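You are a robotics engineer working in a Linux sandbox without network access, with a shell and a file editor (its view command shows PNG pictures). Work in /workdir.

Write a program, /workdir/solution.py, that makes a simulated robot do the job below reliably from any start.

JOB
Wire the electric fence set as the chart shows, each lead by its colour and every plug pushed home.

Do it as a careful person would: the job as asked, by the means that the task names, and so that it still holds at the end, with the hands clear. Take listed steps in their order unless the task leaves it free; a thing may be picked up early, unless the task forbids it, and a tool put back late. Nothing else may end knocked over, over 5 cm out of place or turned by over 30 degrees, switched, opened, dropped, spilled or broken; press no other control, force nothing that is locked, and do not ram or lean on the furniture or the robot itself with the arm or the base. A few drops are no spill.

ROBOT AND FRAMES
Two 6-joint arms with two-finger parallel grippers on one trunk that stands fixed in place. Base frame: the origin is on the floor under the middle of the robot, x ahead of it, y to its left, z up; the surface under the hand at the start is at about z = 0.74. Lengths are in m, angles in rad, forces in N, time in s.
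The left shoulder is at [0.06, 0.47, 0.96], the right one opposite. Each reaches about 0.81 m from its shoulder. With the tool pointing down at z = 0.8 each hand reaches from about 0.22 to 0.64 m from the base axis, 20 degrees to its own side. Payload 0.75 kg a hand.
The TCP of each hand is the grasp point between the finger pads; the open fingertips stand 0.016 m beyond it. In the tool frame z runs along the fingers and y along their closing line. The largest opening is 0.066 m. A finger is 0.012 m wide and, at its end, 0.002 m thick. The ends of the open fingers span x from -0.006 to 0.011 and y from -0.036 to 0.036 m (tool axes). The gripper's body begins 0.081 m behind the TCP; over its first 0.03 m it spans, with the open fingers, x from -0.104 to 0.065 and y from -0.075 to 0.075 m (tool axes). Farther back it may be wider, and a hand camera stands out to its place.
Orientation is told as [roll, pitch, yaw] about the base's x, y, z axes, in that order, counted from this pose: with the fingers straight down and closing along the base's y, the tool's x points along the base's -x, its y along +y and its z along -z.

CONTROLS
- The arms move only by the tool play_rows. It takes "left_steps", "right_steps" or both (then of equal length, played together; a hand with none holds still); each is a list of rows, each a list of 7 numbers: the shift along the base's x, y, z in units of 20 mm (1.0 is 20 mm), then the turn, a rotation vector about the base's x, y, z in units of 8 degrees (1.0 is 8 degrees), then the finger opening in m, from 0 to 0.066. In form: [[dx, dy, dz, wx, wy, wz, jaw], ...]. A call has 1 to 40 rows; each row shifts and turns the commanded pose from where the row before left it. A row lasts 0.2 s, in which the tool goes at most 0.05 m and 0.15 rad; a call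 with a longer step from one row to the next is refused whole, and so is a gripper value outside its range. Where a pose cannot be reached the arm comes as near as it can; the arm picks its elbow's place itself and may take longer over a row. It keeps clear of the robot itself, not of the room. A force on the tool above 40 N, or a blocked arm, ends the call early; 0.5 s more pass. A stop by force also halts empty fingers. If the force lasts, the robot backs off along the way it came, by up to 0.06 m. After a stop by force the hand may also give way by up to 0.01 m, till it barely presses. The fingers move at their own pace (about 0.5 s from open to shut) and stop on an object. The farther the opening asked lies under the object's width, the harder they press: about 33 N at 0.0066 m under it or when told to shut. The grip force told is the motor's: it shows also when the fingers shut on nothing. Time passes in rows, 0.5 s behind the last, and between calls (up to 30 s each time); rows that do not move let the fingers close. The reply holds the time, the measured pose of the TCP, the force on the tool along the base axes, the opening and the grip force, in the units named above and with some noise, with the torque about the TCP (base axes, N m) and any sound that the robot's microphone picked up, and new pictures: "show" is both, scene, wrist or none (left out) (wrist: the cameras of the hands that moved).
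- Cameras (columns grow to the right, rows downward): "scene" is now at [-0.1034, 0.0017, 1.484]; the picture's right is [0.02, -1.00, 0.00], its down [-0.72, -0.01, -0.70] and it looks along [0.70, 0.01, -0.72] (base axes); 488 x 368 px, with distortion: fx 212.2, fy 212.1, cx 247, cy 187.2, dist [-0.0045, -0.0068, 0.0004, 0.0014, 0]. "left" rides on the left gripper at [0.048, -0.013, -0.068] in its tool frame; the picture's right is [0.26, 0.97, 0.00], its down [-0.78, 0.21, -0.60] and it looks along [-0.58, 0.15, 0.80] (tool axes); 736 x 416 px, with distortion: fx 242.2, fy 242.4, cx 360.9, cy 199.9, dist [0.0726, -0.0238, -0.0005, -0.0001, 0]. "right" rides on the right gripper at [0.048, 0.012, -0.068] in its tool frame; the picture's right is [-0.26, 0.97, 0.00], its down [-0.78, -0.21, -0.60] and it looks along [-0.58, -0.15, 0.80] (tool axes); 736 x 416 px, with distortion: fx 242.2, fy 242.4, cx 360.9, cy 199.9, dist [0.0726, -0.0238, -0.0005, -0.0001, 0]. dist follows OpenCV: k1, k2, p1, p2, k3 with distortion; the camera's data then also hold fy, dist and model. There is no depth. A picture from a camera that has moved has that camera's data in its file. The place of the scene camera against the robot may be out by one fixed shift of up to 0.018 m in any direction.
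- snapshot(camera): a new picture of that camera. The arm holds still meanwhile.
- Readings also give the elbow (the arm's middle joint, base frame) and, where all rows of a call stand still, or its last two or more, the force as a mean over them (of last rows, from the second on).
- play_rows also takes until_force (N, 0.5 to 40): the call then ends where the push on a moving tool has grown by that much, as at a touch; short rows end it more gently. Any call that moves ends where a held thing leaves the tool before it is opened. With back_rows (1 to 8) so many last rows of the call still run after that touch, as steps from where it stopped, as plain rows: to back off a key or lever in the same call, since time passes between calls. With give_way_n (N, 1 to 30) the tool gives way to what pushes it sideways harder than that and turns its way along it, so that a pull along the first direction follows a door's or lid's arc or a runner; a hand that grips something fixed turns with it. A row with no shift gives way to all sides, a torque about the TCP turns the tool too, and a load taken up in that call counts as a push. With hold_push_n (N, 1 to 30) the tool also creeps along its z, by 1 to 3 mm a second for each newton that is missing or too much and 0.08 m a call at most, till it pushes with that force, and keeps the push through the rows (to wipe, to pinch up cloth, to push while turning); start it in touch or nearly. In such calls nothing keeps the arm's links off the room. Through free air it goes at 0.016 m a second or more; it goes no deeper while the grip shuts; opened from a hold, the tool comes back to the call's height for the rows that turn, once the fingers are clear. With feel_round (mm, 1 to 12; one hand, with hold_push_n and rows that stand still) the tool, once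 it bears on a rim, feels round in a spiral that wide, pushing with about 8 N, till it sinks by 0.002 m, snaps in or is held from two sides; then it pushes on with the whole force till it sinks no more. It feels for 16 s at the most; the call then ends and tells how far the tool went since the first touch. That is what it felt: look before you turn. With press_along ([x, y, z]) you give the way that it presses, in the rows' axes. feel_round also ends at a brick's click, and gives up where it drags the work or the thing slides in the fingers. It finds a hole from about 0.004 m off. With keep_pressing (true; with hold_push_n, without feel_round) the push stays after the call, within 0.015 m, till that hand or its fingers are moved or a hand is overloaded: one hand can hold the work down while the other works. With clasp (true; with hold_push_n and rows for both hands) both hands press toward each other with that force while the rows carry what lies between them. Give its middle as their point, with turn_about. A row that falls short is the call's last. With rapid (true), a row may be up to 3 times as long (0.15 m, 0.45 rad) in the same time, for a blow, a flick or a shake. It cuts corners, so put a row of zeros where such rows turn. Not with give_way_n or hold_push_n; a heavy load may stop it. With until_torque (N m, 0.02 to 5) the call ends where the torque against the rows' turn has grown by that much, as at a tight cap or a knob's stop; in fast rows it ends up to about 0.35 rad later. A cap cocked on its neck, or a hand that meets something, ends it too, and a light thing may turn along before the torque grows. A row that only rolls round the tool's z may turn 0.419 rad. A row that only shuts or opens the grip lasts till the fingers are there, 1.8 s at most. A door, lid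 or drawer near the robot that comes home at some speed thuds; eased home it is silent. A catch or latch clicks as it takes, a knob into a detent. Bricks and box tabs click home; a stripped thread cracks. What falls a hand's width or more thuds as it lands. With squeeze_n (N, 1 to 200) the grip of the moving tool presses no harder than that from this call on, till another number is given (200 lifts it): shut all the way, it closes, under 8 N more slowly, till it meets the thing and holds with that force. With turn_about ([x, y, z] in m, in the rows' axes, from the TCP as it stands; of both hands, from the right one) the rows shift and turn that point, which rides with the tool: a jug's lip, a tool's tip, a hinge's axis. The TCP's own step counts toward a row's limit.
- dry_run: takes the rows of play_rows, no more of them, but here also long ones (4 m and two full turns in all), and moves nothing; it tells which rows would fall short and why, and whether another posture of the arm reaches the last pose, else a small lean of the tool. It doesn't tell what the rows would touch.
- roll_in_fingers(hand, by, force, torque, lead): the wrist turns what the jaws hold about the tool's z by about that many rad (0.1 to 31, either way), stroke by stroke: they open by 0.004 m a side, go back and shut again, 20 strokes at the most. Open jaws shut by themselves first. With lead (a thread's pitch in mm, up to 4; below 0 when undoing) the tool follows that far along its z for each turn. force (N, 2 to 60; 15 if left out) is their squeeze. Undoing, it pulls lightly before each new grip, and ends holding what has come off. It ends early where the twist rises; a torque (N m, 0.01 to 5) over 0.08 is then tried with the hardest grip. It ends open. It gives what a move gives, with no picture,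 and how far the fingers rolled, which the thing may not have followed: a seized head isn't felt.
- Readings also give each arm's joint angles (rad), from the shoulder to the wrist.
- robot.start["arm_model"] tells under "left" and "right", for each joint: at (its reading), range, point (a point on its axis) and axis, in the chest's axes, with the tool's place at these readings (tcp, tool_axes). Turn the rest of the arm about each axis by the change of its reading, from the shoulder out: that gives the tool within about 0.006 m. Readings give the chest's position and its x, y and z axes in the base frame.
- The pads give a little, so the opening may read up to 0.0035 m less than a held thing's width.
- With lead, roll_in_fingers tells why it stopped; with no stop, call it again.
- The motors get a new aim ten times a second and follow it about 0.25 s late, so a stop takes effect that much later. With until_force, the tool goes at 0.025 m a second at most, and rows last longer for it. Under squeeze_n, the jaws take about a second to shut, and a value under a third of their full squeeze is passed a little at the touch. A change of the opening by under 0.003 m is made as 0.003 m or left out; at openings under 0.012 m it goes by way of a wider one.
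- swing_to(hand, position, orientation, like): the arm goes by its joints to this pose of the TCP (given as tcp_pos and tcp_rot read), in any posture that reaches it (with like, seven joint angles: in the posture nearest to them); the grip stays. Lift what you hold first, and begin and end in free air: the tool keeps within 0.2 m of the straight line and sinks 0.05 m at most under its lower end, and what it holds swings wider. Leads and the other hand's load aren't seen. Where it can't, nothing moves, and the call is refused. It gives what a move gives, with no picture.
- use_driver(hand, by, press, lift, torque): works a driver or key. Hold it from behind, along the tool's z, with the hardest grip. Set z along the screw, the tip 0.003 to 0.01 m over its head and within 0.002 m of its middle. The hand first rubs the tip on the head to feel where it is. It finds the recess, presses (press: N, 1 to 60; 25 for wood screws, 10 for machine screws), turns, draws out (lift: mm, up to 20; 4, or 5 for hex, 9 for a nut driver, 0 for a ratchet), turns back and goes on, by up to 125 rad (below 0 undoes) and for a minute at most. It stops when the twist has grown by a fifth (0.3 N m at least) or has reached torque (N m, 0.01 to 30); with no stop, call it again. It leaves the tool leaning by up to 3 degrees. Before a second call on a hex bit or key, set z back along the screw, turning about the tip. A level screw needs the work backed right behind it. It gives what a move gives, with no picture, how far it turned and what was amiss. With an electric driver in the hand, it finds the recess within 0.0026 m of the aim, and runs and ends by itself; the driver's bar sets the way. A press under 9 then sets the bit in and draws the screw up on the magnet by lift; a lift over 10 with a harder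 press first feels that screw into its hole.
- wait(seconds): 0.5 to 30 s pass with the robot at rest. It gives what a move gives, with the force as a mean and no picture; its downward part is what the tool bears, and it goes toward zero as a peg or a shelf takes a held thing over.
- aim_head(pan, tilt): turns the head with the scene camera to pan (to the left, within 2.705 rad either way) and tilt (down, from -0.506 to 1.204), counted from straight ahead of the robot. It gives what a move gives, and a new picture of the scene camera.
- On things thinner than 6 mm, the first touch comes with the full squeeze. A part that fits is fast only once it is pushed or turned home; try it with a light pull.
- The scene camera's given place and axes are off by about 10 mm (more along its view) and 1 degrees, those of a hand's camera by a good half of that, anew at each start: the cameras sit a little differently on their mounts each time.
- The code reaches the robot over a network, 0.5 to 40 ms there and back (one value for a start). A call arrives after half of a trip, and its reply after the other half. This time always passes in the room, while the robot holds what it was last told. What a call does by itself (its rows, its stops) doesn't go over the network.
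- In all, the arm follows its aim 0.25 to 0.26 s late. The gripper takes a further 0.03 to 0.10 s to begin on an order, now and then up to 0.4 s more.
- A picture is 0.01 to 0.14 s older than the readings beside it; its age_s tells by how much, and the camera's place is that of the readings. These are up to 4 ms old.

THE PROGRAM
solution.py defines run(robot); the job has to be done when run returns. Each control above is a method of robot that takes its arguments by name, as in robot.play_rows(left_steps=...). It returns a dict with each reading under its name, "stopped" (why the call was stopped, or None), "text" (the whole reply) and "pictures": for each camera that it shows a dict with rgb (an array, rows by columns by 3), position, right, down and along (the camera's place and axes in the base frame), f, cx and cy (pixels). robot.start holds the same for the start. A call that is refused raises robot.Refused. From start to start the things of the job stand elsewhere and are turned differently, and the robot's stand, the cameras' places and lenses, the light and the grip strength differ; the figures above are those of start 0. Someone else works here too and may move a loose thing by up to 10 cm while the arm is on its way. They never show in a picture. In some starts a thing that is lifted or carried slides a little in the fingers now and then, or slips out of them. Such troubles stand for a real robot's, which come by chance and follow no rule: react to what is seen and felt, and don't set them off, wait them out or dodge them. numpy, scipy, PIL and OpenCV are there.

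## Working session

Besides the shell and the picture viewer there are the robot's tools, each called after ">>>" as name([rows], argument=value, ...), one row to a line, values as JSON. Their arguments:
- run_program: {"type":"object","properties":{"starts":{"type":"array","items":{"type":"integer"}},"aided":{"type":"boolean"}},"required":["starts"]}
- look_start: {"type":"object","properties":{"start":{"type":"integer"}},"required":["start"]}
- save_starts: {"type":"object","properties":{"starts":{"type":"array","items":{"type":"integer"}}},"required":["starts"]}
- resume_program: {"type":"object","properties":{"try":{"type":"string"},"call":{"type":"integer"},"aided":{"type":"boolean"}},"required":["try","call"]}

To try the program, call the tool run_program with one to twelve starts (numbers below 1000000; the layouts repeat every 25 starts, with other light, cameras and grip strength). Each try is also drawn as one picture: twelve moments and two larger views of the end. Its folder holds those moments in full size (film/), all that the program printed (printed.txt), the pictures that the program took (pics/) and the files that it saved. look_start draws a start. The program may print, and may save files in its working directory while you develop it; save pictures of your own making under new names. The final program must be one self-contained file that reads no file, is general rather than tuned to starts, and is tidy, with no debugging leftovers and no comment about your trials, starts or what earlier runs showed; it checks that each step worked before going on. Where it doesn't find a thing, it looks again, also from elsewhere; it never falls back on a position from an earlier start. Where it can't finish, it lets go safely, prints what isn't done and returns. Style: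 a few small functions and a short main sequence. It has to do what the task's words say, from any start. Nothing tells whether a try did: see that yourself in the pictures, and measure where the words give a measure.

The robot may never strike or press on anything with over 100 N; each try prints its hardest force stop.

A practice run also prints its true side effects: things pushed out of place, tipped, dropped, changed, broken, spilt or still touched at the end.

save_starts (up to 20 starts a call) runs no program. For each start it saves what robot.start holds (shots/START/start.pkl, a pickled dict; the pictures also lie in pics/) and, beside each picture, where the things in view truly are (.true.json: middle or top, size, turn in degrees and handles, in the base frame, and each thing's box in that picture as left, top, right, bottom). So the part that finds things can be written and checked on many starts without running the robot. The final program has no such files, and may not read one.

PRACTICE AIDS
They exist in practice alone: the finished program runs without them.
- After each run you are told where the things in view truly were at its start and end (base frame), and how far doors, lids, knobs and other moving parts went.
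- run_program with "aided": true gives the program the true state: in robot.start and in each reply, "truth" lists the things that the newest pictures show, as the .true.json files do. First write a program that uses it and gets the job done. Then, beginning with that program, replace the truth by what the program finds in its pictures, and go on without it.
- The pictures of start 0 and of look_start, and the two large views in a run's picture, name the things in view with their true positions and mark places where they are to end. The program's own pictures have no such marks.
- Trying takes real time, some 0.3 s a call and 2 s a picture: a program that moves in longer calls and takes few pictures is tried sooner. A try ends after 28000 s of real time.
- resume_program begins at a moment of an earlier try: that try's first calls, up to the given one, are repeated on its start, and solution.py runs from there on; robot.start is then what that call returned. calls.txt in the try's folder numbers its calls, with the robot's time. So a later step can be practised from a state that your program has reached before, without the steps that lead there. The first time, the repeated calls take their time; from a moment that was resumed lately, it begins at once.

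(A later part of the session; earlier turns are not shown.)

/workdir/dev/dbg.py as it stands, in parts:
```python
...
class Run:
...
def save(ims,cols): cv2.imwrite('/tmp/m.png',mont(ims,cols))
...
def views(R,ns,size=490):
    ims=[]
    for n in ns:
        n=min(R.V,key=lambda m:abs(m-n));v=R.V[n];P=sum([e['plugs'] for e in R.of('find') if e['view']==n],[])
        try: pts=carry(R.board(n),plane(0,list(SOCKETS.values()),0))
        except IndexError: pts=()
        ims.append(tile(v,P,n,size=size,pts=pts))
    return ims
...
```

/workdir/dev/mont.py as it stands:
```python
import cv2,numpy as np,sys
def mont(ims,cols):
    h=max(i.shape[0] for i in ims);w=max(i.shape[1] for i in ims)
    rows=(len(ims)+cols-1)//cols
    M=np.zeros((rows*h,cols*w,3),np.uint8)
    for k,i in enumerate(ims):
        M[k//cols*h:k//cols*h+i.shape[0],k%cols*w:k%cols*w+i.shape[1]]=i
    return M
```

```bash
cd /workdir; for s in 26 30; do echo == $s; grep -E "FORCED|UNSOUND|touch|lead:|\*" runs/029_start$s/log.txt | sed -E 's/^[0-9|]+ +//; s/ r-?[0-9]+ touch.*//; s/\[(\S+) \S+ (\S+)\]/\1,\2/; s/FORCED/F/; s/UNSOUND/U/; s/(battery|energizer|arrester|tester|panel) //' | cut -c1-44 | paste -sd';'; done; for s in 27 31 171 196 143; do echo == $s; grep -E "TUG|tug |lead:|DETOUR|UNSOUND|RING|\*" runs/029_start$s/log.txt | sed -E 's/^[0-9|]+ +//; s/grip .* to/to/; s/UNSOUND/U/; s/ lead://' | cut -c1-44 | paste -sd';'; done; cd dev; python3 - <<'E'
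from dbg import *
ims=[]
for r in ('029_start171','029_start27','028_start146'):
    R=Run(r);ns=sorted(R.V)[-5:];ims+=views(R,[ns[1],ns[2],ns[4]],420)
save(ims,3)
E
```

```text
== 26
F CHARGE -7.2,12.7 30;CHARGE -10.0,10.3 42;F OUT -8.0,12.7 27;U OUT -7.2,10.1 52;yellow lead: the fingers did not close on th;OUT -10.1,10.7 43;F LOAD -5.8,14.2 31;LOAD -5.3,12.8 30;F POWER -7.4,13.2 31;POWER -6.1,11.9 30;F FENCE -6.0,14.0 32;FENCE -9.8,12.7 32;F IN -6.7,13.9 31;IN -8.8,13.6 32;F OUT -5.3,13.6 31;U OUT -12.2,8.1 44;OUT -7.6,12.3 32;F FENCE -6.2,13.9 33;U FENCE -13.4,4.9 51;FENCE -4.8,8.9 39;F GROUND -6.3,13.9 31;GROUND -8.6,14.2 33;F GROUND -8.4,12.6 31;GROUND -5.7,14.9 31
== 30
F CHARGE -2.8,15.7 30;CHARGE -8.3,12.2 30;F OUT -6.0,14.3 31;OUT -2.2,13.3 30;F LOAD -4.5,15.2 31;LOAD -4.9,13.4 30;F POWER -5.5,14.4 30;POWER -3.9,13.5 30;F FENCE -4.5,13.6 26;FENCE -4.7,13.3 31;F IN -5.4,13.8 31;IN -10.6,12.2 33;F OUT -5.7,13.2 30;OUT -4.1,10.7 32;*  assed its limit at 40 N ;F FENCE -6.5,13.0 32;U FENCE -12.5,5.0 50;U FENCE -11.3,4.5 44;blue lead: the plug would not go in;blue lead: something is in the way of the fi;blue lead: the fingers did not close on the ;U FENCE -2.3,7.8 46;U FENCE -2.6,7.6 19;U FENCE -7.6,11.4 62;blue lead: the plug would not go in;blue lead: the fingers did not close on the ;blue lead: a cord holds the hand back;blue lead: something is in the way of the fi;U FENCE -11.6,6.0 50;U FENCE -10.8,6.1 19;FENCE -7.9,6.1 42;F GROUND -6.0,13.8 30;GROUND -8.4,12.7 30;F GROUND -3.8,14.0 31;GROUND -3.5,14.4 30
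== 27
TUG (-93 131 13) lap 2;tug done;TUG (-106 135 -36) lap 3;tug a cord holds the hand back;TUG (-80 305 12) lap 4;tug done;TUG (-145 316 64) lap 1;tug done;TUG (-135 -175 -6) lap 2;tug done;TUG (-119 -176 -44) lap 3;tug done;DETOUR r to (-110 -165 -0);*  assed its limit at 40 N ;TUG (-16 -66 66) lap 4;tug a cord holds the hand back;DETOUR r to (-110 -225 0);blue something is in the way of the fingers;DETOUR r to (-110 -225 0);blue something is in the way of the fingers;TUG (-30 -79 52) lap 0;tug done;TUG (-158 -78 72) lap 1;tug done;TUG (-90 -281 1) lap 2;tug done;TUG (-87 -280 -19) lap 3;tug done;DETOUR r to (-110 -390 -0);DETOUR r to (-110 -390 0);DETOUR r to (-110 -390 0);DETOUR r to (-110 -390 0);DETOUR r to (-110 -390 0);DETOUR r to (-110 -390 -0);TUG (-110 -392 -6) lap 0;tug done;DETOUR r to (-110 -390 -0);DETOUR r to (-110 -390 -0);DETOUR r to (-110 -390 -0);DETOUR r to (-110 -390 -0);DETOUR r to (-110 -390 -0);DETOUR r to (-110 -390 -0);TUG (-108 -393 -3) lap 1;tug done
== 31
TUG (-144 178 16) lap 2;tug done;TUG (-130 119 -51) lap 3;tug a cord holds the hand back;TUG (-86 305 -13) lap 4;tug done;TUG (-140 312 61) lap 1;tug done;TUG (-123 -83 -38) lap 2;tug done;TUG (-161 -188 -60) lap 3;tug done;DETOUR r to (-110 -165 0);TUG (-39 -49 7) lap 4;tug done;TUG (-91 -99 34) lap 1;tug done;blue something is in the way of the fingers;blue something is in the way of the fingers;TUG (-113 -146 48) lap 0;blue a cord holds the hand back;TUG (-78 52 10) lap 2;tug a pose is out of reach;green a cord holds the hand back;TUG (-77 -320 1) lap 3;tug done;DETOUR r to (-110 -390 -0)
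== 171
DETOUR l to (-90 45 -0);DETOUR r to (-90 -390 -0);black something is in the way of the fingers;green something is in the way of the fingers;DETOUR r to (-110 -390 0);U tester GROUND [-10.1 0.2 10.3] 48
== 196
DETOUR l to (-90 50 -0);DETOUR r to (-90 -390 -0);DETOUR r to (-110 -390 -0);green the plug is not where it was;DETOUR r to (-110 -390 -0);green the plug is not where it was;TUG (-69 -339 -102) lap 0;tug done;DETOUR r to (-110 -390 0);green something is in the way of the fingers;DETOUR r to (-110 -390 0);green something is in the way of the fingers;TUG (-59 -275 -72) lap 1;green a cord holds the hand back
== 143
DETOUR l to (-110 370 0);DETOUR l to (-110 170 -0);black a cord holds the hand back;DETOUR l to (-110 170 -0);black the plug is not where it was;TUG (-121 203 -138) lap 0;black no free stretch of the cord is in reac;DETOUR l to (-110 170 0);black a pose is out of reach;DETOUR l to (-110 170 -0);black a pose is out of reach;TUG (-119 199 -147) lap 1;black no free stretch of the cord is in reac;black the plug lies out of reach;black the plug lies out of reach;TUG (-21 436 73) lap 2;black the fingers did not close on the plug;DETOUR l to (-110 170 0);black the plug is not where it was;black the plug is not where it was;TUG (-139 199 -61) lap 3;black no free stretch of the cord is in reac;black the plug lies out of reach;black the plug lies out of reach;TUG (-22 438 67) lap 4;black a cord holds the hand back;blue something is in the way of the fingers;DETOUR l to (-110 170 0);DETOUR l to (-110 170 0);black the plug is not where it was;DETOUR l to (-110 170 -0);black the plug is not where it was;TUG (-104 178 -47) lap 0;tug done;black a cord holds the hand back;U energizer POWER [-14.6 0.1 8.9] 39;black the fingers did not close on the plug;TUG (-102 83 -161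) lap 0;black no free stretch of the cord is in reac;DETOUR l to (-110 60 0);black the plug is not where it was;DETOUR l to (-110 60 0);black the plug is not where it was;TUG (-92 86 12) lap 1;black no free stretch of the cord is in reac;black the plug is not where it was;U energizer POWER [-15.9 -0.3 7.4] 32;U energizer POWER [-12.8 -0.8 6.4] 6;black something is in the way of the fingers;TUG (-86 90 12) lap 2;black no free stretch of the cord is in reac;U energizer POWER [-0.9 -1.1 10.9] 23
```

View /tmp/m.png

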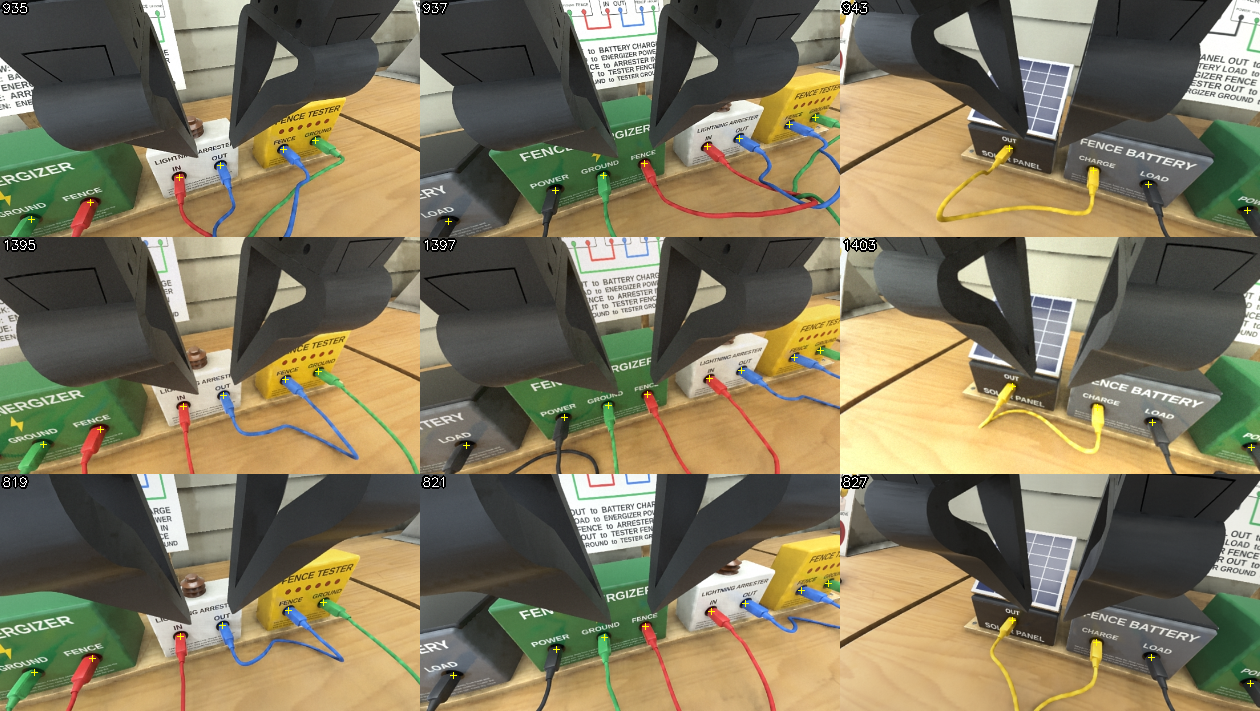

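```bash
cd /workdir; ls dev dev/src; wc -l dev/src/*; cat dev/build.sh
```

```text
dev:
__pycache__
arm.py
ba.pkl
ba.py
ba2.py
brief.sh
build.sh
calheld.py
core.py
dbg.py
det.pkl
det.py
ed.py
ekf.py
exp1.py
fing.pkl
fingfit.py
geo.py
kin.py
lin.pkl
mont.py
ortho.png
ortho.py
plot.py
r12.pkl
rb.py
replay12.py
ring.py
sfm.pkl
sfm.py
show.py
solution_wrap.py
src
src_015
src_017
src_020
src_021
src_024
src_026
src_027
src_028
src_029
survey.pkl
tblack.py
tblack2.py
tfind.py
tfind2.py
theld.py
theld2.py
theld3.py
theld4.py
theld5.py
theld6.py
thover.py
tik.py
tinsp.py
tips.py
tk.py
tk2.py
tmove.py
tp2.py
tp3.py
tpitch.py
tplan.py
tplug.py
tpush.py
tstat.py
tsurvey.py
vis.py
wrap.py

dev/src:
p1_geometry.py
p2_vision.py
p3_arm.py
p4_board.py
p5_job.py
   97 dev/src/p1_geometry.py
  174 dev/src/p2_vision.py
  171 dev/src/p3_arm.py
   86 dev/src/p4_board.py
  530 dev/src/p5_job.py
 1058 total
#!/bin/sh
cd /workdir; cat dev/src/p*.py > dev/core.py
```

```bash
cd /workdir; cat dev/src/p1* dev/src/p2*
```

```text
"""Wires the electric fence set: each lead's two plugs go into the sockets that the chart names."""
import contextlib
import itertools

import cv2
import numpy as np
from scipy.optimize import minimize
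from scipy.spatial.transform import Rotation

# The sockets from left to right, with their places along the row of devices.
SOCKETS = {"panel OUT": 0.370, "battery CHARGE": 0.240, "battery LOAD": 0.170, "energizer POWER": 0.060,
           "energizer GROUND": 0.0, "energizer FENCE": -0.060, "arrester IN": -0.165, "arrester OUT": -0.225,
           "tester FENCE": -0.330, "tester GROUND": -0.390}
CHART = {"yellow": ("panel OUT", "battery CHARGE"), "black": ("battery LOAD", "energizer POWER"),
         "red": ("energizer FENCE", "arrester IN"), "blue": ("arrester OUT", "tester FENCE"),
         "green": ("energizer GROUND", "tester GROUND")}
PLUG_Z, SOCKET_Z = 0.746, 0.792
BODY, PINS = 0.028, {"yellow": 0.010, "black": 0.010, "red": 0.014, "blue": 0.014, "green": 0.014}
WOOD = np.array([200.0, 165.0, 115.0])
DOWN = np.diag([-1.0, 1.0, -1.0, 1.0])
JOINTS = [0, 1, 3, 4, 5, 6]
OPEN, NARROW, SNUG, HELD, SHUT = 0.066, 0.026, 0.022, 0.012, 0.002
# A finger's outline near its end, in the tool frame, y counted outward from its pad.
FINGER = np.array([[-0.0104, 0, -0.034], [-0.0017, 0, 0.016], [0.009, 0, 0.016], [0.018, 0.025, -0.034]])
ROW = np.array([0.02] * 3 + [np.radians(8)] * 3)
TRAVEL_Z = 0.875
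GRIP_Z = 0.013
TIME_LIMIT = 8000
# For each joint: its limits, how far it sags and sticks behind its aim (rad), and its stiffness (N m per rad).
LOWEST, HIGHEST = np.array([-0.8, -1.5, 0.4, -3.0, 0.1, -3.02]), np.array([2.2, 1.2, 2.9, 3.0, 2.17, 3.02])
SAG, FRICTION = np.array([0, -16, -7, 0, 0, 0]) / 1000, np.array([2.7, 12, 7.5, 4.5, 3.5, 3.5]) / 1000
STIFFNESS, WAIST_TORQUE = np.array([43, 265, 227, 78, 37, 10.4]), 4.7
SWAY = np.array([[0, 0, 0], [0, 1.5, 2], [0, 1.5, -2], [0, -1.5, 2], [0, -1.5, -2], [0, 0, 0]])


class Trouble(Exception):
    """A step did not work."""


# ---------------------------------------------------------------- geometry

def pose(shift=(0, 0, 0), turn=(0, 0, 0)):
    matrix = np.eye(4)
    matrix[:3, :3] = cv2.Rodrigues(np.array(turn, float))[0]
    matrix[:3, 3] = shift
    return matrix


HOVER = pose([-0.018, 0, -0.059])


def carry(frame, points):
    return points @ frame[:3, :3].T + frame[:3, 3]


def gap(start, end):
    """The shift and the turn that lead from one pose to another."""
    return np.r_[end[:3, 3] - start[:3, 3], Rotation.from_matrix(end[:3, :3] @ start[:3, :3].T).as_rotvec()]


def distance(start, end):
    return np.linalg.norm(end[:3, 3] - start[:3, 3])


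def leaning(tilt, roll=0.0):
    """The tool's orientation with its fingers tilted forward, then rolled about the forward axis."""
    return pose(turn=[np.radians(roll), 0, 0]) @ pose(turn=[0, -np.radians(tilt), 0]) @ DOWN


def plane(xs, ys, zs):
    return np.stack(np.meshgrid(xs, ys, zs, indexing="ij"), -1).squeeze()


class View:
    """A picture and the pose of its camera."""

    def __init__(self, picture):
        self.rgb = picture["rgb"]
        self.focal = np.array([picture["f"], picture["fy"]])
        self.centre = np.array([picture["cx"], picture["cy"]])
        self.dist = picture["dist"]
        axes = np.transpose([picture["right"], picture["down"], picture["along"]])
        self.camera = pose(picture["position"], Rotation.from_matrix(axes).as_rotvec())

    def project(self, points, camera=None):
        camera = self.camera if camera is None else camera
        local = (points - camera[:3, 3]) @ camera[:3, :3]
        depth = np.maximum(local[..., 2], np.hypot(local[..., 0], local[..., 1]) / 2 + 1e-9)
        a, b = local[..., 0] / depth, local[..., 1] / depth
        k1, k2, p1, p2, k3 = self.dist
        r = a * a + b * b
        gain = 1 + r * (k1 + r * (k2 + r * k3))
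        bent = [a * gain + 2 * p1 * a * b + p2 * (r + 2 * a * a), b * gain + 2 * p2 * a * b + p1 * (r + 2 * b * b)]
        return np.stack(bent, -1) * self.focal + self.centre

    def sample(self, image, points):
        return cv2.remap(image, self.project(points).astype("f4"), None, cv2.INTER_LINEAR)


# ---------------------------------------------------------------- seeing

def peaks(score, least, spacing):
    return np.argwhere((score > least) & (score == cv2.dilate(score, np.ones((spacing, spacing)))))


def fit_outline(score, outlines, start, steps, doubt=1):
    """Moves convex outlines, given in pixels by outlines(x), till they cover the most score.

    Returns x and by how much the score inside stands out from that around them (2 at best)."""
    corners = np.concatenate(outlines(start))
    size = np.clip(np.ptp(corners, axis=0), 0, 400).astype(int) + 80
    low = corners.min(0).astype(int) - 40
    patch = cv2.resize(cv2.warpAffine(score, np.c_[np.eye(2), -low], size.tolist()), None, fx=3, fy=3)

    def cover(z):
        mask = np.zeros(patch.shape, np.uint8)
        for points in outlines(start + z * steps):
            cv2.fillConvexPoly(mask, cv2.convexHull((((points - low) * 3 + 1) * 16).astype("i4")), 1, shift=4)
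        return mask

    def loss(z):
        mask = cover(z)
        return doubt * z @ z - cv2.mean(patch, mask)[0] * cv2.countNonZero(mask) / 9

    z = np.zeros(len(start))
    for stride in (1.0, -0.4):
        simplex = z + stride * np.eye(len(z) + 1, len(z), -1)
        z = minimize(loss, z, method="Nelder-Mead", options=dict(initial_simplex=simplex, xatol=0.02, fatol=1)).x
    mask = cover(z)
    away = cv2.distanceTransform(1 - mask, cv2.DIST_L2, 3) / np.sqrt(mask.sum() + 1)
    halo = ((away > 0.05) & (away < 0.22)).astype(np.uint8)
    return start + z * steps, cv2.mean(patch, mask)[0] - cv2.mean(patch, halo)[0]


def finger_shadow(views):
    """Positive where all the pictures are dark, as they are on the fingers."""
    red = np.max([view.rgb[..., 0] for view in views], 0).astype("f4")
    return np.clip((0.62 * np.percentile(red, 85) - red) / 30, -1, 1).astype("f4")


def fit_mount(view, mount, shadow):
    """Shifts the camera's place on the gripper till the open fingertips are where the pictures show them."""
    fingers = [(FINGER + [0, OPEN / 2, 0]) * [1, side, 1] for side in (1, -1)]
    for reach in (70, 45):
        window = np.zeros_like(shadow)
        for finger in fingers:
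            cv2.circle(window, view.project(finger[1:3].mean(0), mount).astype(int), reach, 1, -1)
        shift, _ = fit_outline(shadow * window, lambda x: [view.project(f, pose(x) @ mount) for f in fingers],
                               np.zeros(3), 0.006)
        mount = pose(shift) @ mount
    return mount


def find_rings(view, board, scales):
    """The pixels at which the bright ring of a socket shows."""
    step = 0.0006
    x, y, z = carry(np.linalg.inv(board), view.camera[:3, 3])
    away = np.hypot(x, z)
    face = carry(board, plane(0, y + np.arange(-1.5 * away, 1.5 * away, step), np.arange(-0.07, 0.07, step)))
    grey = view.sample(np.sqrt(view.rgb.mean(2) + 5), face)
    best = np.zeros_like(grey)
    for scale, size in itertools.product(scales, (0.00275, 0.00375)):
        radius = np.hypot(*np.mgrid[-22:23, -22:23]) * step / scale
        disc = (radius < 0.0085) / np.sum(radius < 0.0085)
        ring = np.exp(-0.5 * ((radius - size) / np.hypot(0.0005, 0.85 * away / view.focal[0] / scale)) ** 2)
        ring -= np.sum(ring * disc)
        mean = cv2.filter2D(grey, -1, disc)
        spread = np.sqrt(np.abs(cv2.filter2D(grey * grey, -1, disc) - mean * mean) + 0.01)
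        match = cv2.filter2D(grey, -1, ring * disc) / spread / np.sqrt(np.sum(ring * ring * disc))
        best = np.maximum(best, match * (spread < 0.2 * mean))
    rings = []
    for i, j in peaks(best[2:-2, 2:-2], 0.78, 15):
        weight = np.maximum(best[i:i + 5, j:j + 5] - 0.75 * best[i + 2, j + 2], 0)
        rings.append(view.project(np.tensordot(weight / weight.sum(), face[i:i + 5, j:j + 5], 2)))
    return rings


def colour_score(view, colour):
    """From 1 where a pixel has the colour to -1 where it has not, judged against the table's wood."""
    some = view.rgb.reshape(-1, 3)[::23].astype(float)
    wood = some[(some[:, 0] > 1.3 * some[:, 2]) & (some[:, 0] > 1.05 * some[:, 1]) & (some[:, 0] > 110)]
    wood = np.median(wood, 0) if len(wood) > 200 else WOOD
    r, g, b = cv2.split(cv2.GaussianBlur(((view.rgb + 5.0) / (wood + 5)).astype("f4"), (0, 0), 0.6))
    redder, bluer = np.log(r / g), np.log(b / g)
    margins = {"yellow": [-bluer - 2 * redder - 0.3, 2 * (redder + 0.38), g - 0.3],
               "black": [1.5 * (0.52 - r + 0.25 * bluer), 0.4 - abs(redder + 0.1), 0.55 - abs(bluer - 0.22),
                         np.maximum(bluer - redder - 0.08, 3 * (0.25 - r)).clip(-0.07)],
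               "red": [redder - 0.35],
               "blue": [bluer - 0.68, -redder - 0.25],
               "green": [-redder - 0.42, 0.3 - bluer],
               "grey": [np.maximum(np.maximum(bluer, -redder) - 0.27, 1.5 * (0.42 - r))]}
    return np.clip(np.min(margins[colour], 0) / 0.15, -1, 1)


def without_cords(score):
    """The score less all that is as thin as the cord of a held plug."""
    return cv2.morphologyEx(score, cv2.MORPH_OPEN, cv2.getStructuringElement(cv2.MORPH_ELLIPSE, (17, 17)))


def plug_parts():
    """The corners of a plug's body and of its sleeve, about the body's middle; x runs toward the pin."""
    signs = np.array(list(itertools.product((-1, 1), repeat=3)))
    body = [signs * ([BODY / 2, 0.0063, 0.0063] - 0.0018 * (1 - keep)) for keep in np.eye(3)]
    circle = np.c_[np.zeros(8), np.cos(np.arange(8) * np.pi / 4), np.sin(np.arange(8) * np.pi / 4)]
    sleeve = [circle * radius - [BODY / 2 + back, 0, 0] for back, radius in ((0, 0.0042), (0.011, 0.003))]
    return np.concatenate(body), np.concatenate(sleeve)


def fit_plug(view, score, guess, steps, doubt=1):
    """The plug's pose near a guess, and how well it stands out; steps tells how free each shift and turn is."""
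    parts, free = plug_parts(), np.eye(6)[np.flatnonzero(steps)]

    def place(x):
        return guess @ pose(*np.split(x @ free, 2))

    x, contrast = fit_outline(score, lambda x: [view.project(carry(place(x), part)) for part in parts],
                              np.zeros(len(free)), free @ steps, doubt)
    return place(x), contrast


def find_plugs(view, colour, board, shadow, least=1.1):
    """The poses of the plugs of a colour that lie on the table in plain view, the clearest first."""
    plain = (cv2.dilate(shadow, np.ones((5, 5))) < 0).astype("f4")
    score = colour_score(view, colour) * plain
    table = carry(board, plane(np.arange(-0.36, -0.018, 0.001), np.arange(-0.56, 0.56, 0.001), PLUG_Z - SOCKET_Z))
    flat = view.sample(score + 1, table) - 1
    thick = cv2.blur(flat, (9, 9)) + 0.5 * cv2.blur(flat, (19, 19)) - 0.5 * np.maximum(cv2.blur(flat, (61, 61)), -0.4)
    spine = plane(np.arange(-0.02, 0.021, 0.002), [-0.002, 0.002], 0)
    tail = plane(np.arange(-0.04, -0.029, 0.002), np.arange(-0.008, 0.009, 0.001), -0.001)
    found = []
    spots = sorted(map(tuple, peaks(thick, 0.8, 21)), key=lambda spot: -thick[spot])
    for spot in distinct([pose(table[spot]) for spot in spots[:400]])[:6]:
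        frames = [spot @ pose(turn=[0, 0, yaw]) for yaw in np.arange(12) * np.pi / 12]
        along = max(frames, key=lambda frame: view.sample(score, carry(frame, spine)).sum())
        guesses = [along @ pose(turn=[0, 0, yaw]) @ pose([ahead, 0, 0]) for yaw in (0, np.pi) for ahead in (0, 0.006)]
        fits = [fit_plug(view, score, guess, [0.004, 0.003, 0, 0, 0, 0.2]) for guess in guesses]
        plug, contrast = max(fits, key=lambda fit: fit[1] + 0.2 * view.sample(score, carry(fit[0], tail)).max(1).mean())
        in_front = (np.linalg.inv(board) @ plug)[0, 3] < -0.015
        if contrast > least and in_front and view.sample(plain, carry(plug, spine * 1.4)).mean() > 0.9:
            found.append((contrast, plug))
    return distinct([plug for _, plug in sorted(found, key=lambda fit: -fit[0])])


def follow_cord(view, colour, spot, shadow):
    """Poses along a stretch of cord, first those clear of other cords and far from the devices; and its end."""
    scores = {name: colour_score(view, name) * (shadow < 0) for name in CHART}
    own, others = scores.pop(colour) + 1, np.max(list(scores.values()), 0).clip(0)
    ahead = plane(np.arange(-0.02, -0.001, 0.002), [-0.0005, 0.0005], 0)
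    around = plane(np.arange(-0.02, 0.021, 0.001), np.arange(-0.016, 0.017, 0.001), 0)
    spots = []
    for _ in range(8):
        turns = [spot @ pose(turn=[0, 0, turn]) for turn in np.radians(sorted(range(-40, 41, 4), key=abs))]
        spot = max(turns, key=lambda turn: view.sample(own, carry(turn, ahead)).sum()) @ pose([-0.01, 0, 0])
        if view.sample(own, carry(spot, ahead + [0.011, 0, 0])).mean() > 1.2:
            spots.append(spot)
    end = spots[-1] if spots else spot
    return sorted(spots, key=lambda spot: view.sample(others, carry(spot, around)).mean() + spot[0, 3]), end


def distinct(plugs):
    return [plug for n, plug in enumerate(plugs) if all(distance(plug, other) > 0.013 for other in plugs[:n])]


def locate_board(view):
    """Roughly where the energizer's middle socket is, from the green and the yellow box in the scene picture."""
    xs, ys = np.arange(0.35, 0.8, 0.004), np.arange(-0.7, 0.5, 0.004)
    points = plane(xs, ys, 0.81)
    green, yellow = [view.sample(colour_score(view, colour) + 1, points) for colour in ("green", "yellow")]
    green, yellow = cv2.blur(green, (47, 25)), np.roll(cv2.blur(yellow, (31, 23)), 90, 1)
    both = cv2.GaussianBlur(green * yellow, (0, 0), 3)
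    return points[np.unravel_index(both.argmax(), both.shape)][:2] - [0.06, 0] if both.max() > 0.3 else None
```

```bash
cd /workdir; cat dev/src/p3* dev/src/p4*
```

```text
# ---------------------------------------------------------------- the arms

class Arm:
    """One arm. Its poses are true ones: the readings, mended by the errors that the pictures have shown."""

    def __init__(self, robot, side):
        model, chest = robot.start["arm_model"][side], np.array(robot.start["chest position"])
        self.robot, self.side, self.sign = robot, side, 1 if side == "left" else -1
        self.zero, self.axes = np.array(model["at"])[JOINTS], np.array(model["axis"])[JOINTS]
        self.pivots = np.array(model["point"])[JOINTS] + chest
        self.rest = pose(model["tcp"] + chest, Rotation.from_matrix(np.transpose(model["tool_axes"])).as_rotvec())
        self.read(robot.start)
        self.command, self.jaw, self.error, self.heard = self.rest, OPEN, np.zeros(15), ""
        self.sag, self.friction, self.shadows = SAG.copy(), FRICTION.copy(), {}
        self.told_mount = np.linalg.inv(self.chain(self.q)[0]) @ View(robot.start["pictures"][side]).camera
        self.mount = self.told_mount

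    def read(self, reply):
        self.q = np.array(reply[self.side + "_joint angles"])[JOINTS]
        self.width, self.time = reply[self.side + "_width"], reply["time"]

    def call(self, control, **arguments):
        try:
            reply = getattr(self.robot, control)(**arguments)
        except self.robot.Refused as refusal:
            raise Trouble(refusal) from None
        self.read(reply)
        self.heard += str(reply.get("heard", ""))
        return reply

    def chain(self, q):
        """The tool's pose and its Jacobian by the arm's model."""
        frame, axes, pivots = np.eye(4), [], []
        for axis, pivot, angle in zip(self.axes, self.pivots, q - self.zero):
            axes.append(frame[:3, :3] @ axis)
            pivots.append(carry(frame, pivot))
            frame = frame @ pose(pivot, axis * angle) @ pose(-pivot)
        frame = frame @ self.rest
        return frame, np.r_[np.cross(axes, frame[:3, 3] - pivots).T, np.transpose(axes)]

    def tool(self, q=None, error=None):
        q, error = self.q if q is None else q, self.error if error is None else error
        return pose(error[6:9]) @ self.chain(q + error[:6])[0] @ pose(error[9:12], error[12:])

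    def look(self):
        """A new picture with its camera's true pose; the told pose is finer than the joint readings."""
        view = View(self.robot.snapshot(camera=self.side)["pictures"][self.side])
        frame, jacobian = self.chain(self.q)
        miss = gap(frame, view.camera @ np.linalg.inv(self.told_mount))
        view.q = self.q + np.linalg.solve(jacobian.T @ jacobian + 1e-4 * np.eye(6), jacobian.T @ miss)
        view.camera = self.tool(view.q) @ self.mount
        return view

    def solve(self, target, spare=0.0):
        """The joint angles for a pose, or None where they come too near their limits."""
        x, y, _ = carry(target, np.array([0, 0, -0.2])) - self.pivots[0]
        q = np.array([-self.sign * np.arctan2(y, x), 0.5, 1.4, 0, 1.0, 0])
        q[5] = self.sign * gap(self.tool(q), target)[5]
        for _ in range(40):
            miss, jacobian = gap(self.tool(q), target), self.chain(q + self.error[:6])[1]
            step = np.linalg.solve(jacobian.T @ jacobian + 1e-5 * np.eye(6), jacobian.T @ miss)
            q += step / max(1, 2 * np.abs(step).max())
            if q[4] + self.error[4] < 0:
                q[3:] = q[3] + np.pi, -q[4] - 2 * self.error[4], q[5] + np.pi
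            if np.abs(miss).max() < 2e-5:
                q = (q + np.pi) % (2 * np.pi) - np.pi
                return q if np.all((q > LOWEST + spare) & (q < HIGHEST - spare)) else None
        return None

    def reaches(self, *targets):
        return all(self.solve(target, 0.04) is not None for target in targets)

    def goal(self, target):
        q = self.solve(target)
        if q is None:
            raise Trouble("a pose is out of reach")
        return q

    def path(self, goal, stride):
        """Joint angles that take the fingers straight to a goal while the wrist turns evenly."""
        start, end = self.tool()[:3, 3], self.tool(goal)[:3, 3]
        count = int(max(np.linalg.norm(end - start) / stride, np.abs(goal - self.q).sum() / 0.13)) + 1
        way = np.linspace(self.q, goal, count + 1)
        for q, point in zip(way, np.linspace(start, end, count + 1)):
            for _ in range(3):
                q[:3] += np.linalg.solve(self.chain(q)[1][:3, :3], point - self.tool(q)[:3, 3])
        return way

    def play(self, aims):
        frames, rows = [self.command] + [self.chain(aim)[0] for aim in aims], []
        for shift in itertools.starmap(gap, zip(frames, frames[1:])):
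            parts = int(max(np.linalg.norm(shift[:3]) / 0.048, np.linalg.norm(shift[3:]) / 0.145)) + 1
            rows += [[*(shift / parts / ROW).tolist(), self.jaw]] * parts
        for first in range(0, len(rows), 40):
            reply = self.call("play_rows", **{self.side + "_steps": rows[first:first + 40]})
            if reply["stopped"] or "out of reach" in reply["text"]:
                self.command = self.chain(self.q + SAG)[0]
                raise Trouble(reply["stopped"] or "a pose is out of reach")
        self.command = frames[-1]

    def go(self, goal, stride, load=None):
        """Goes to joint angles, aiming past the joints' sag and friction.

        In free air it learns these; in touch it takes a load to add to the aims."""
        way = self.path(goal, stride)
        heading = np.sign(np.diff(way, axis=0)) * (np.ptp(way, axis=0) > 0.001)
        aims = way[1:] + self.sag + heading * self.friction
        if load is not None:
            return self.play(aims + load)
        self.play([*aims, aims[-1], goal + self.sag])
        miss = np.clip(goal - self.q, -0.012, 0.012) * np.abs(heading[-1])
        self.sag += 0.4 * miss
        self.friction = np.clip(self.friction + 0.1 * heading[-1] * miss, 0.4 * FRICTION, 1.2 * FRICTION)

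    def move(self, target, stride=0.03, load=None):
        self.go(self.goal(target), stride, load)

    def haul(self, target):
        """Carries a plug in short stages, so that a cord that has caught is felt before it is strained."""
        way = self.path(self.goal(target), 0.012)
        for q in [*way[3:-1:3], way[-1]]:
            self.go(q, 0.015)
            if distance(self.tool(), self.tool(q)) > 0.011:
                raise Trouble("a cord holds the hand back")

    def hop(self, target):
        """Goes to a pose, by way of a safe height unless it is near."""
        step = self.haul if self.jaw == 0 else self.move
        if distance(self.tool(), target) > 0.04:
            for frame in (self.tool(), target):
                raised = pose([0, 0, TRAVEL_Z - frame[2, 3]]) @ frame
                if frame[2, 3] < TRAVEL_Z - 0.015 and self.solve(raised) is not None:
                    step(raised)
        step(target)

    def load(self, point, force):
        """The load for a push at a point. What the waist cannot give comes from pressing outward from it."""
        jacobian = self.chain(self.q)[1]
        levers = jacobian[:3].T + np.cross(jacobian[3:].T, point - self.tool()[:3, 3])
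        excess = levers[0] @ force - np.clip(levers[0] @ force, -WAIST_TORQUE, WAIST_TORQUE)
        return levers @ (force - [0, excess / levers[0, 1], 0]) / STIFFNESS

    def sway(self, target, point, force):
        """Stands in a pose and pushes at a point. The push sways, so that neither the joints nor the work stick."""
        aim, aims = self.goal(target) + self.sag, []
        for last, sway in zip(SWAY, SWAY[1:]):
            heading = np.sign(self.load(point, (sway - last) * [0, 0.3, 1]))
            aims += [aim + self.load(point, force + sway) + heading * self.friction] * 2
        self.play(aims)

    def grip(self, jaw):
        """Eases off any push, then moves the fingers."""
        aim = self.q + self.sag
        with contextlib.suppress(Trouble):
            self.play([aim])
        self.jaw = jaw
        self.play([aim] * 3)

    def is_parked(self):
        return distance(self.tool(), pose([0.33, 0.47 * self.sign, 1.0])) < 0.05

    def park(self):
        """Takes the hand up and to its own side."""
        place = [0.33, 0.47 * self.sign, 1.0]
        if not self.is_parked():
            if self.tool()[2, 3] < 0.94:
                self.hop(pose([0.33, np.clip(self.tool()[1, 3] * self.sign, 0.1, 0.47) * self.sign, 0.96]) @ DOWN)
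            self.call("swing_to", hand=self.side, position=place, orientation=[0, 0, 0])
            self.command = pose(place) @ DOWN


class Board:
    """The pose of the row of devices and both arms' errors, filtered from the sockets that the hands see."""

    def __init__(self, arms, place):
        spread = np.r_[0.02, 0.005, 0.005, [0.045] * 3, [0.003] * 3, [0.002] * 3, [0.008] * 3]
        self.arms, self.state = arms, np.r_[place, 0, np.zeros(30)]
        self.plugs, self.started, self.wired = {colour: [] for colour in CHART}, set(), set()
        self.cover = np.diag(np.r_[0.035, 0.015, 0.01, spread, spread] ** 2)

    def frame(self, state=None):
        x, y, yaw = (self.state if state is None else state)[:3]
        return pose([x, y, SOCKET_Z], [0, 0, yaw])

    def socket(self, name):
        return self.frame() @ pose([0, SOCKETS[name], 0])

    def local(self, frame):
        """A pose's place before and along the row, and its heading."""
        return gap(np.eye(4), np.linalg.inv(self.frame()) @ frame)[[0, 1, 5]]

    def lying(self, x, y, yaw=0.0):
        return self.frame() @ pose([x, y, PLUG_Z - SOCKET_Z], [0, 0, yaw])

    def moved(self, colour, plug, *place):
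        """Notes that a plug has left its place on the table, for another one if that is given."""
        self.plugs[colour] = [*place, *(other for other in self.plugs[colour] if other is not plug)]

    def is_clear(self, tool):
        """Whether the gripper keeps off the devices, and off the plugs in them, in this pose."""
        row, wired = np.arange(-0.46, 0.46, 0.008), [SOCKETS[name] for name in self.wired]
        walls = [(0.06, row, 0.1), (0, row, 0.07), (-0.015, row, -0.04), (-0.022, wired, 0.006), (-0.036, wired, 0.004)]
        solid = np.concatenate([plane(x, ys, np.linspace(-0.05, top, 12)).reshape(-1, 3) for x, ys, top in walls])
        x, y, z = carry(np.linalg.inv(tool) @ self.frame(), solid).T
        fingers = (z < 0.02) & (abs(x - 0.003) < 0.016 - 0.37 * z) & (abs(y) < 0.023 - 0.37 * z)
        rail = (z < -0.066) & (abs(x) < 0.036) & (abs(y) < 0.081)
        housing = (z < -0.075) & (abs(x + 0.02) < 0.09) & (abs(y) < 0.042)
        return not np.any(fingers | rail | housing)

    def span(self, arm):
        first = 3 + 15 * self.arms.index(arm)
        return slice(first, first + 15)

    def predict(self, arm, view):
        """The sockets' pixels in a view, and how they change with the state."""
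        def pixels(state):
            camera = arm.tool(view.q, state[self.span(arm)]) @ arm.mount
            return view.project(carry(self.frame(state), plane(0, list(SOCKETS.values()), 0)), camera)
        now = pixels(self.state)
        return now, np.stack([(pixels(self.state + step) - now) * 1e5 for step in np.eye(33) * 1e-5], -1)

    def update(self, arm, views, scales=(1.0,)):
        """Takes in the rings that the views show; returns the names of their sockets."""
        for view in views:
            view.camera = arm.tool(view.q) @ arm.mount
        rings = [(n, ring) for n, view in enumerate(views) for ring in find_rings(view, self.frame(), scales)]
        joints = np.arange(6) + self.span(arm).start
        self.cover[joints, joints] += 0.001 ** 2
        before, gain, slope = self.state, np.zeros((33, 0)), np.zeros((0, 33))
        for slack in (0.05, 0.01, 0.0):
            pixels, slopes = zip(*[self.predict(arm, view) for view in views])

            def surprise(pairs):
                slope = np.reshape([slopes[n][k] for n, k, _ in pairs], (-1, 33))
                miss = np.ravel([ring - pixels[n][k] for n, k, ring in pairs])
                noise = np.eye(len(miss)) * (0.4 + slack * np.abs(miss).max(initial=0)) ** 2
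                return miss + slope @ (self.state - before), slope, slope @ self.cover @ slope.T + noise

            def cost(pairs):
                miss, _, spread = surprise(pairs)
                return miss @ np.linalg.solve(spread, miss) + np.linalg.slogdet(spread)[1] - 22 * len(pairs)

            guesses = [[]]
            for n, ring in rings:
                near = np.flatnonzero(np.linalg.norm(pixels[n] - ring, axis=1) < 140)
                guesses = sorted(guesses + [guess + [(n, k, ring)] for guess in guesses for k in near], key=cost)[:20]
            miss, slope, spread = surprise(guesses[0])
            gain = self.cover @ slope.T @ np.linalg.inv(spread)
            self.state = before + gain @ miss
        self.cover = self.cover - gain @ slope @ self.cover
        for each in self.arms:
            each.error = self.state[self.span(each)]
        for view in views:
            view.camera = arm.tool(view.q) @ arm.mount
        return [list(SOCKETS)[k] for _, k, _ in guesses[0]]
```

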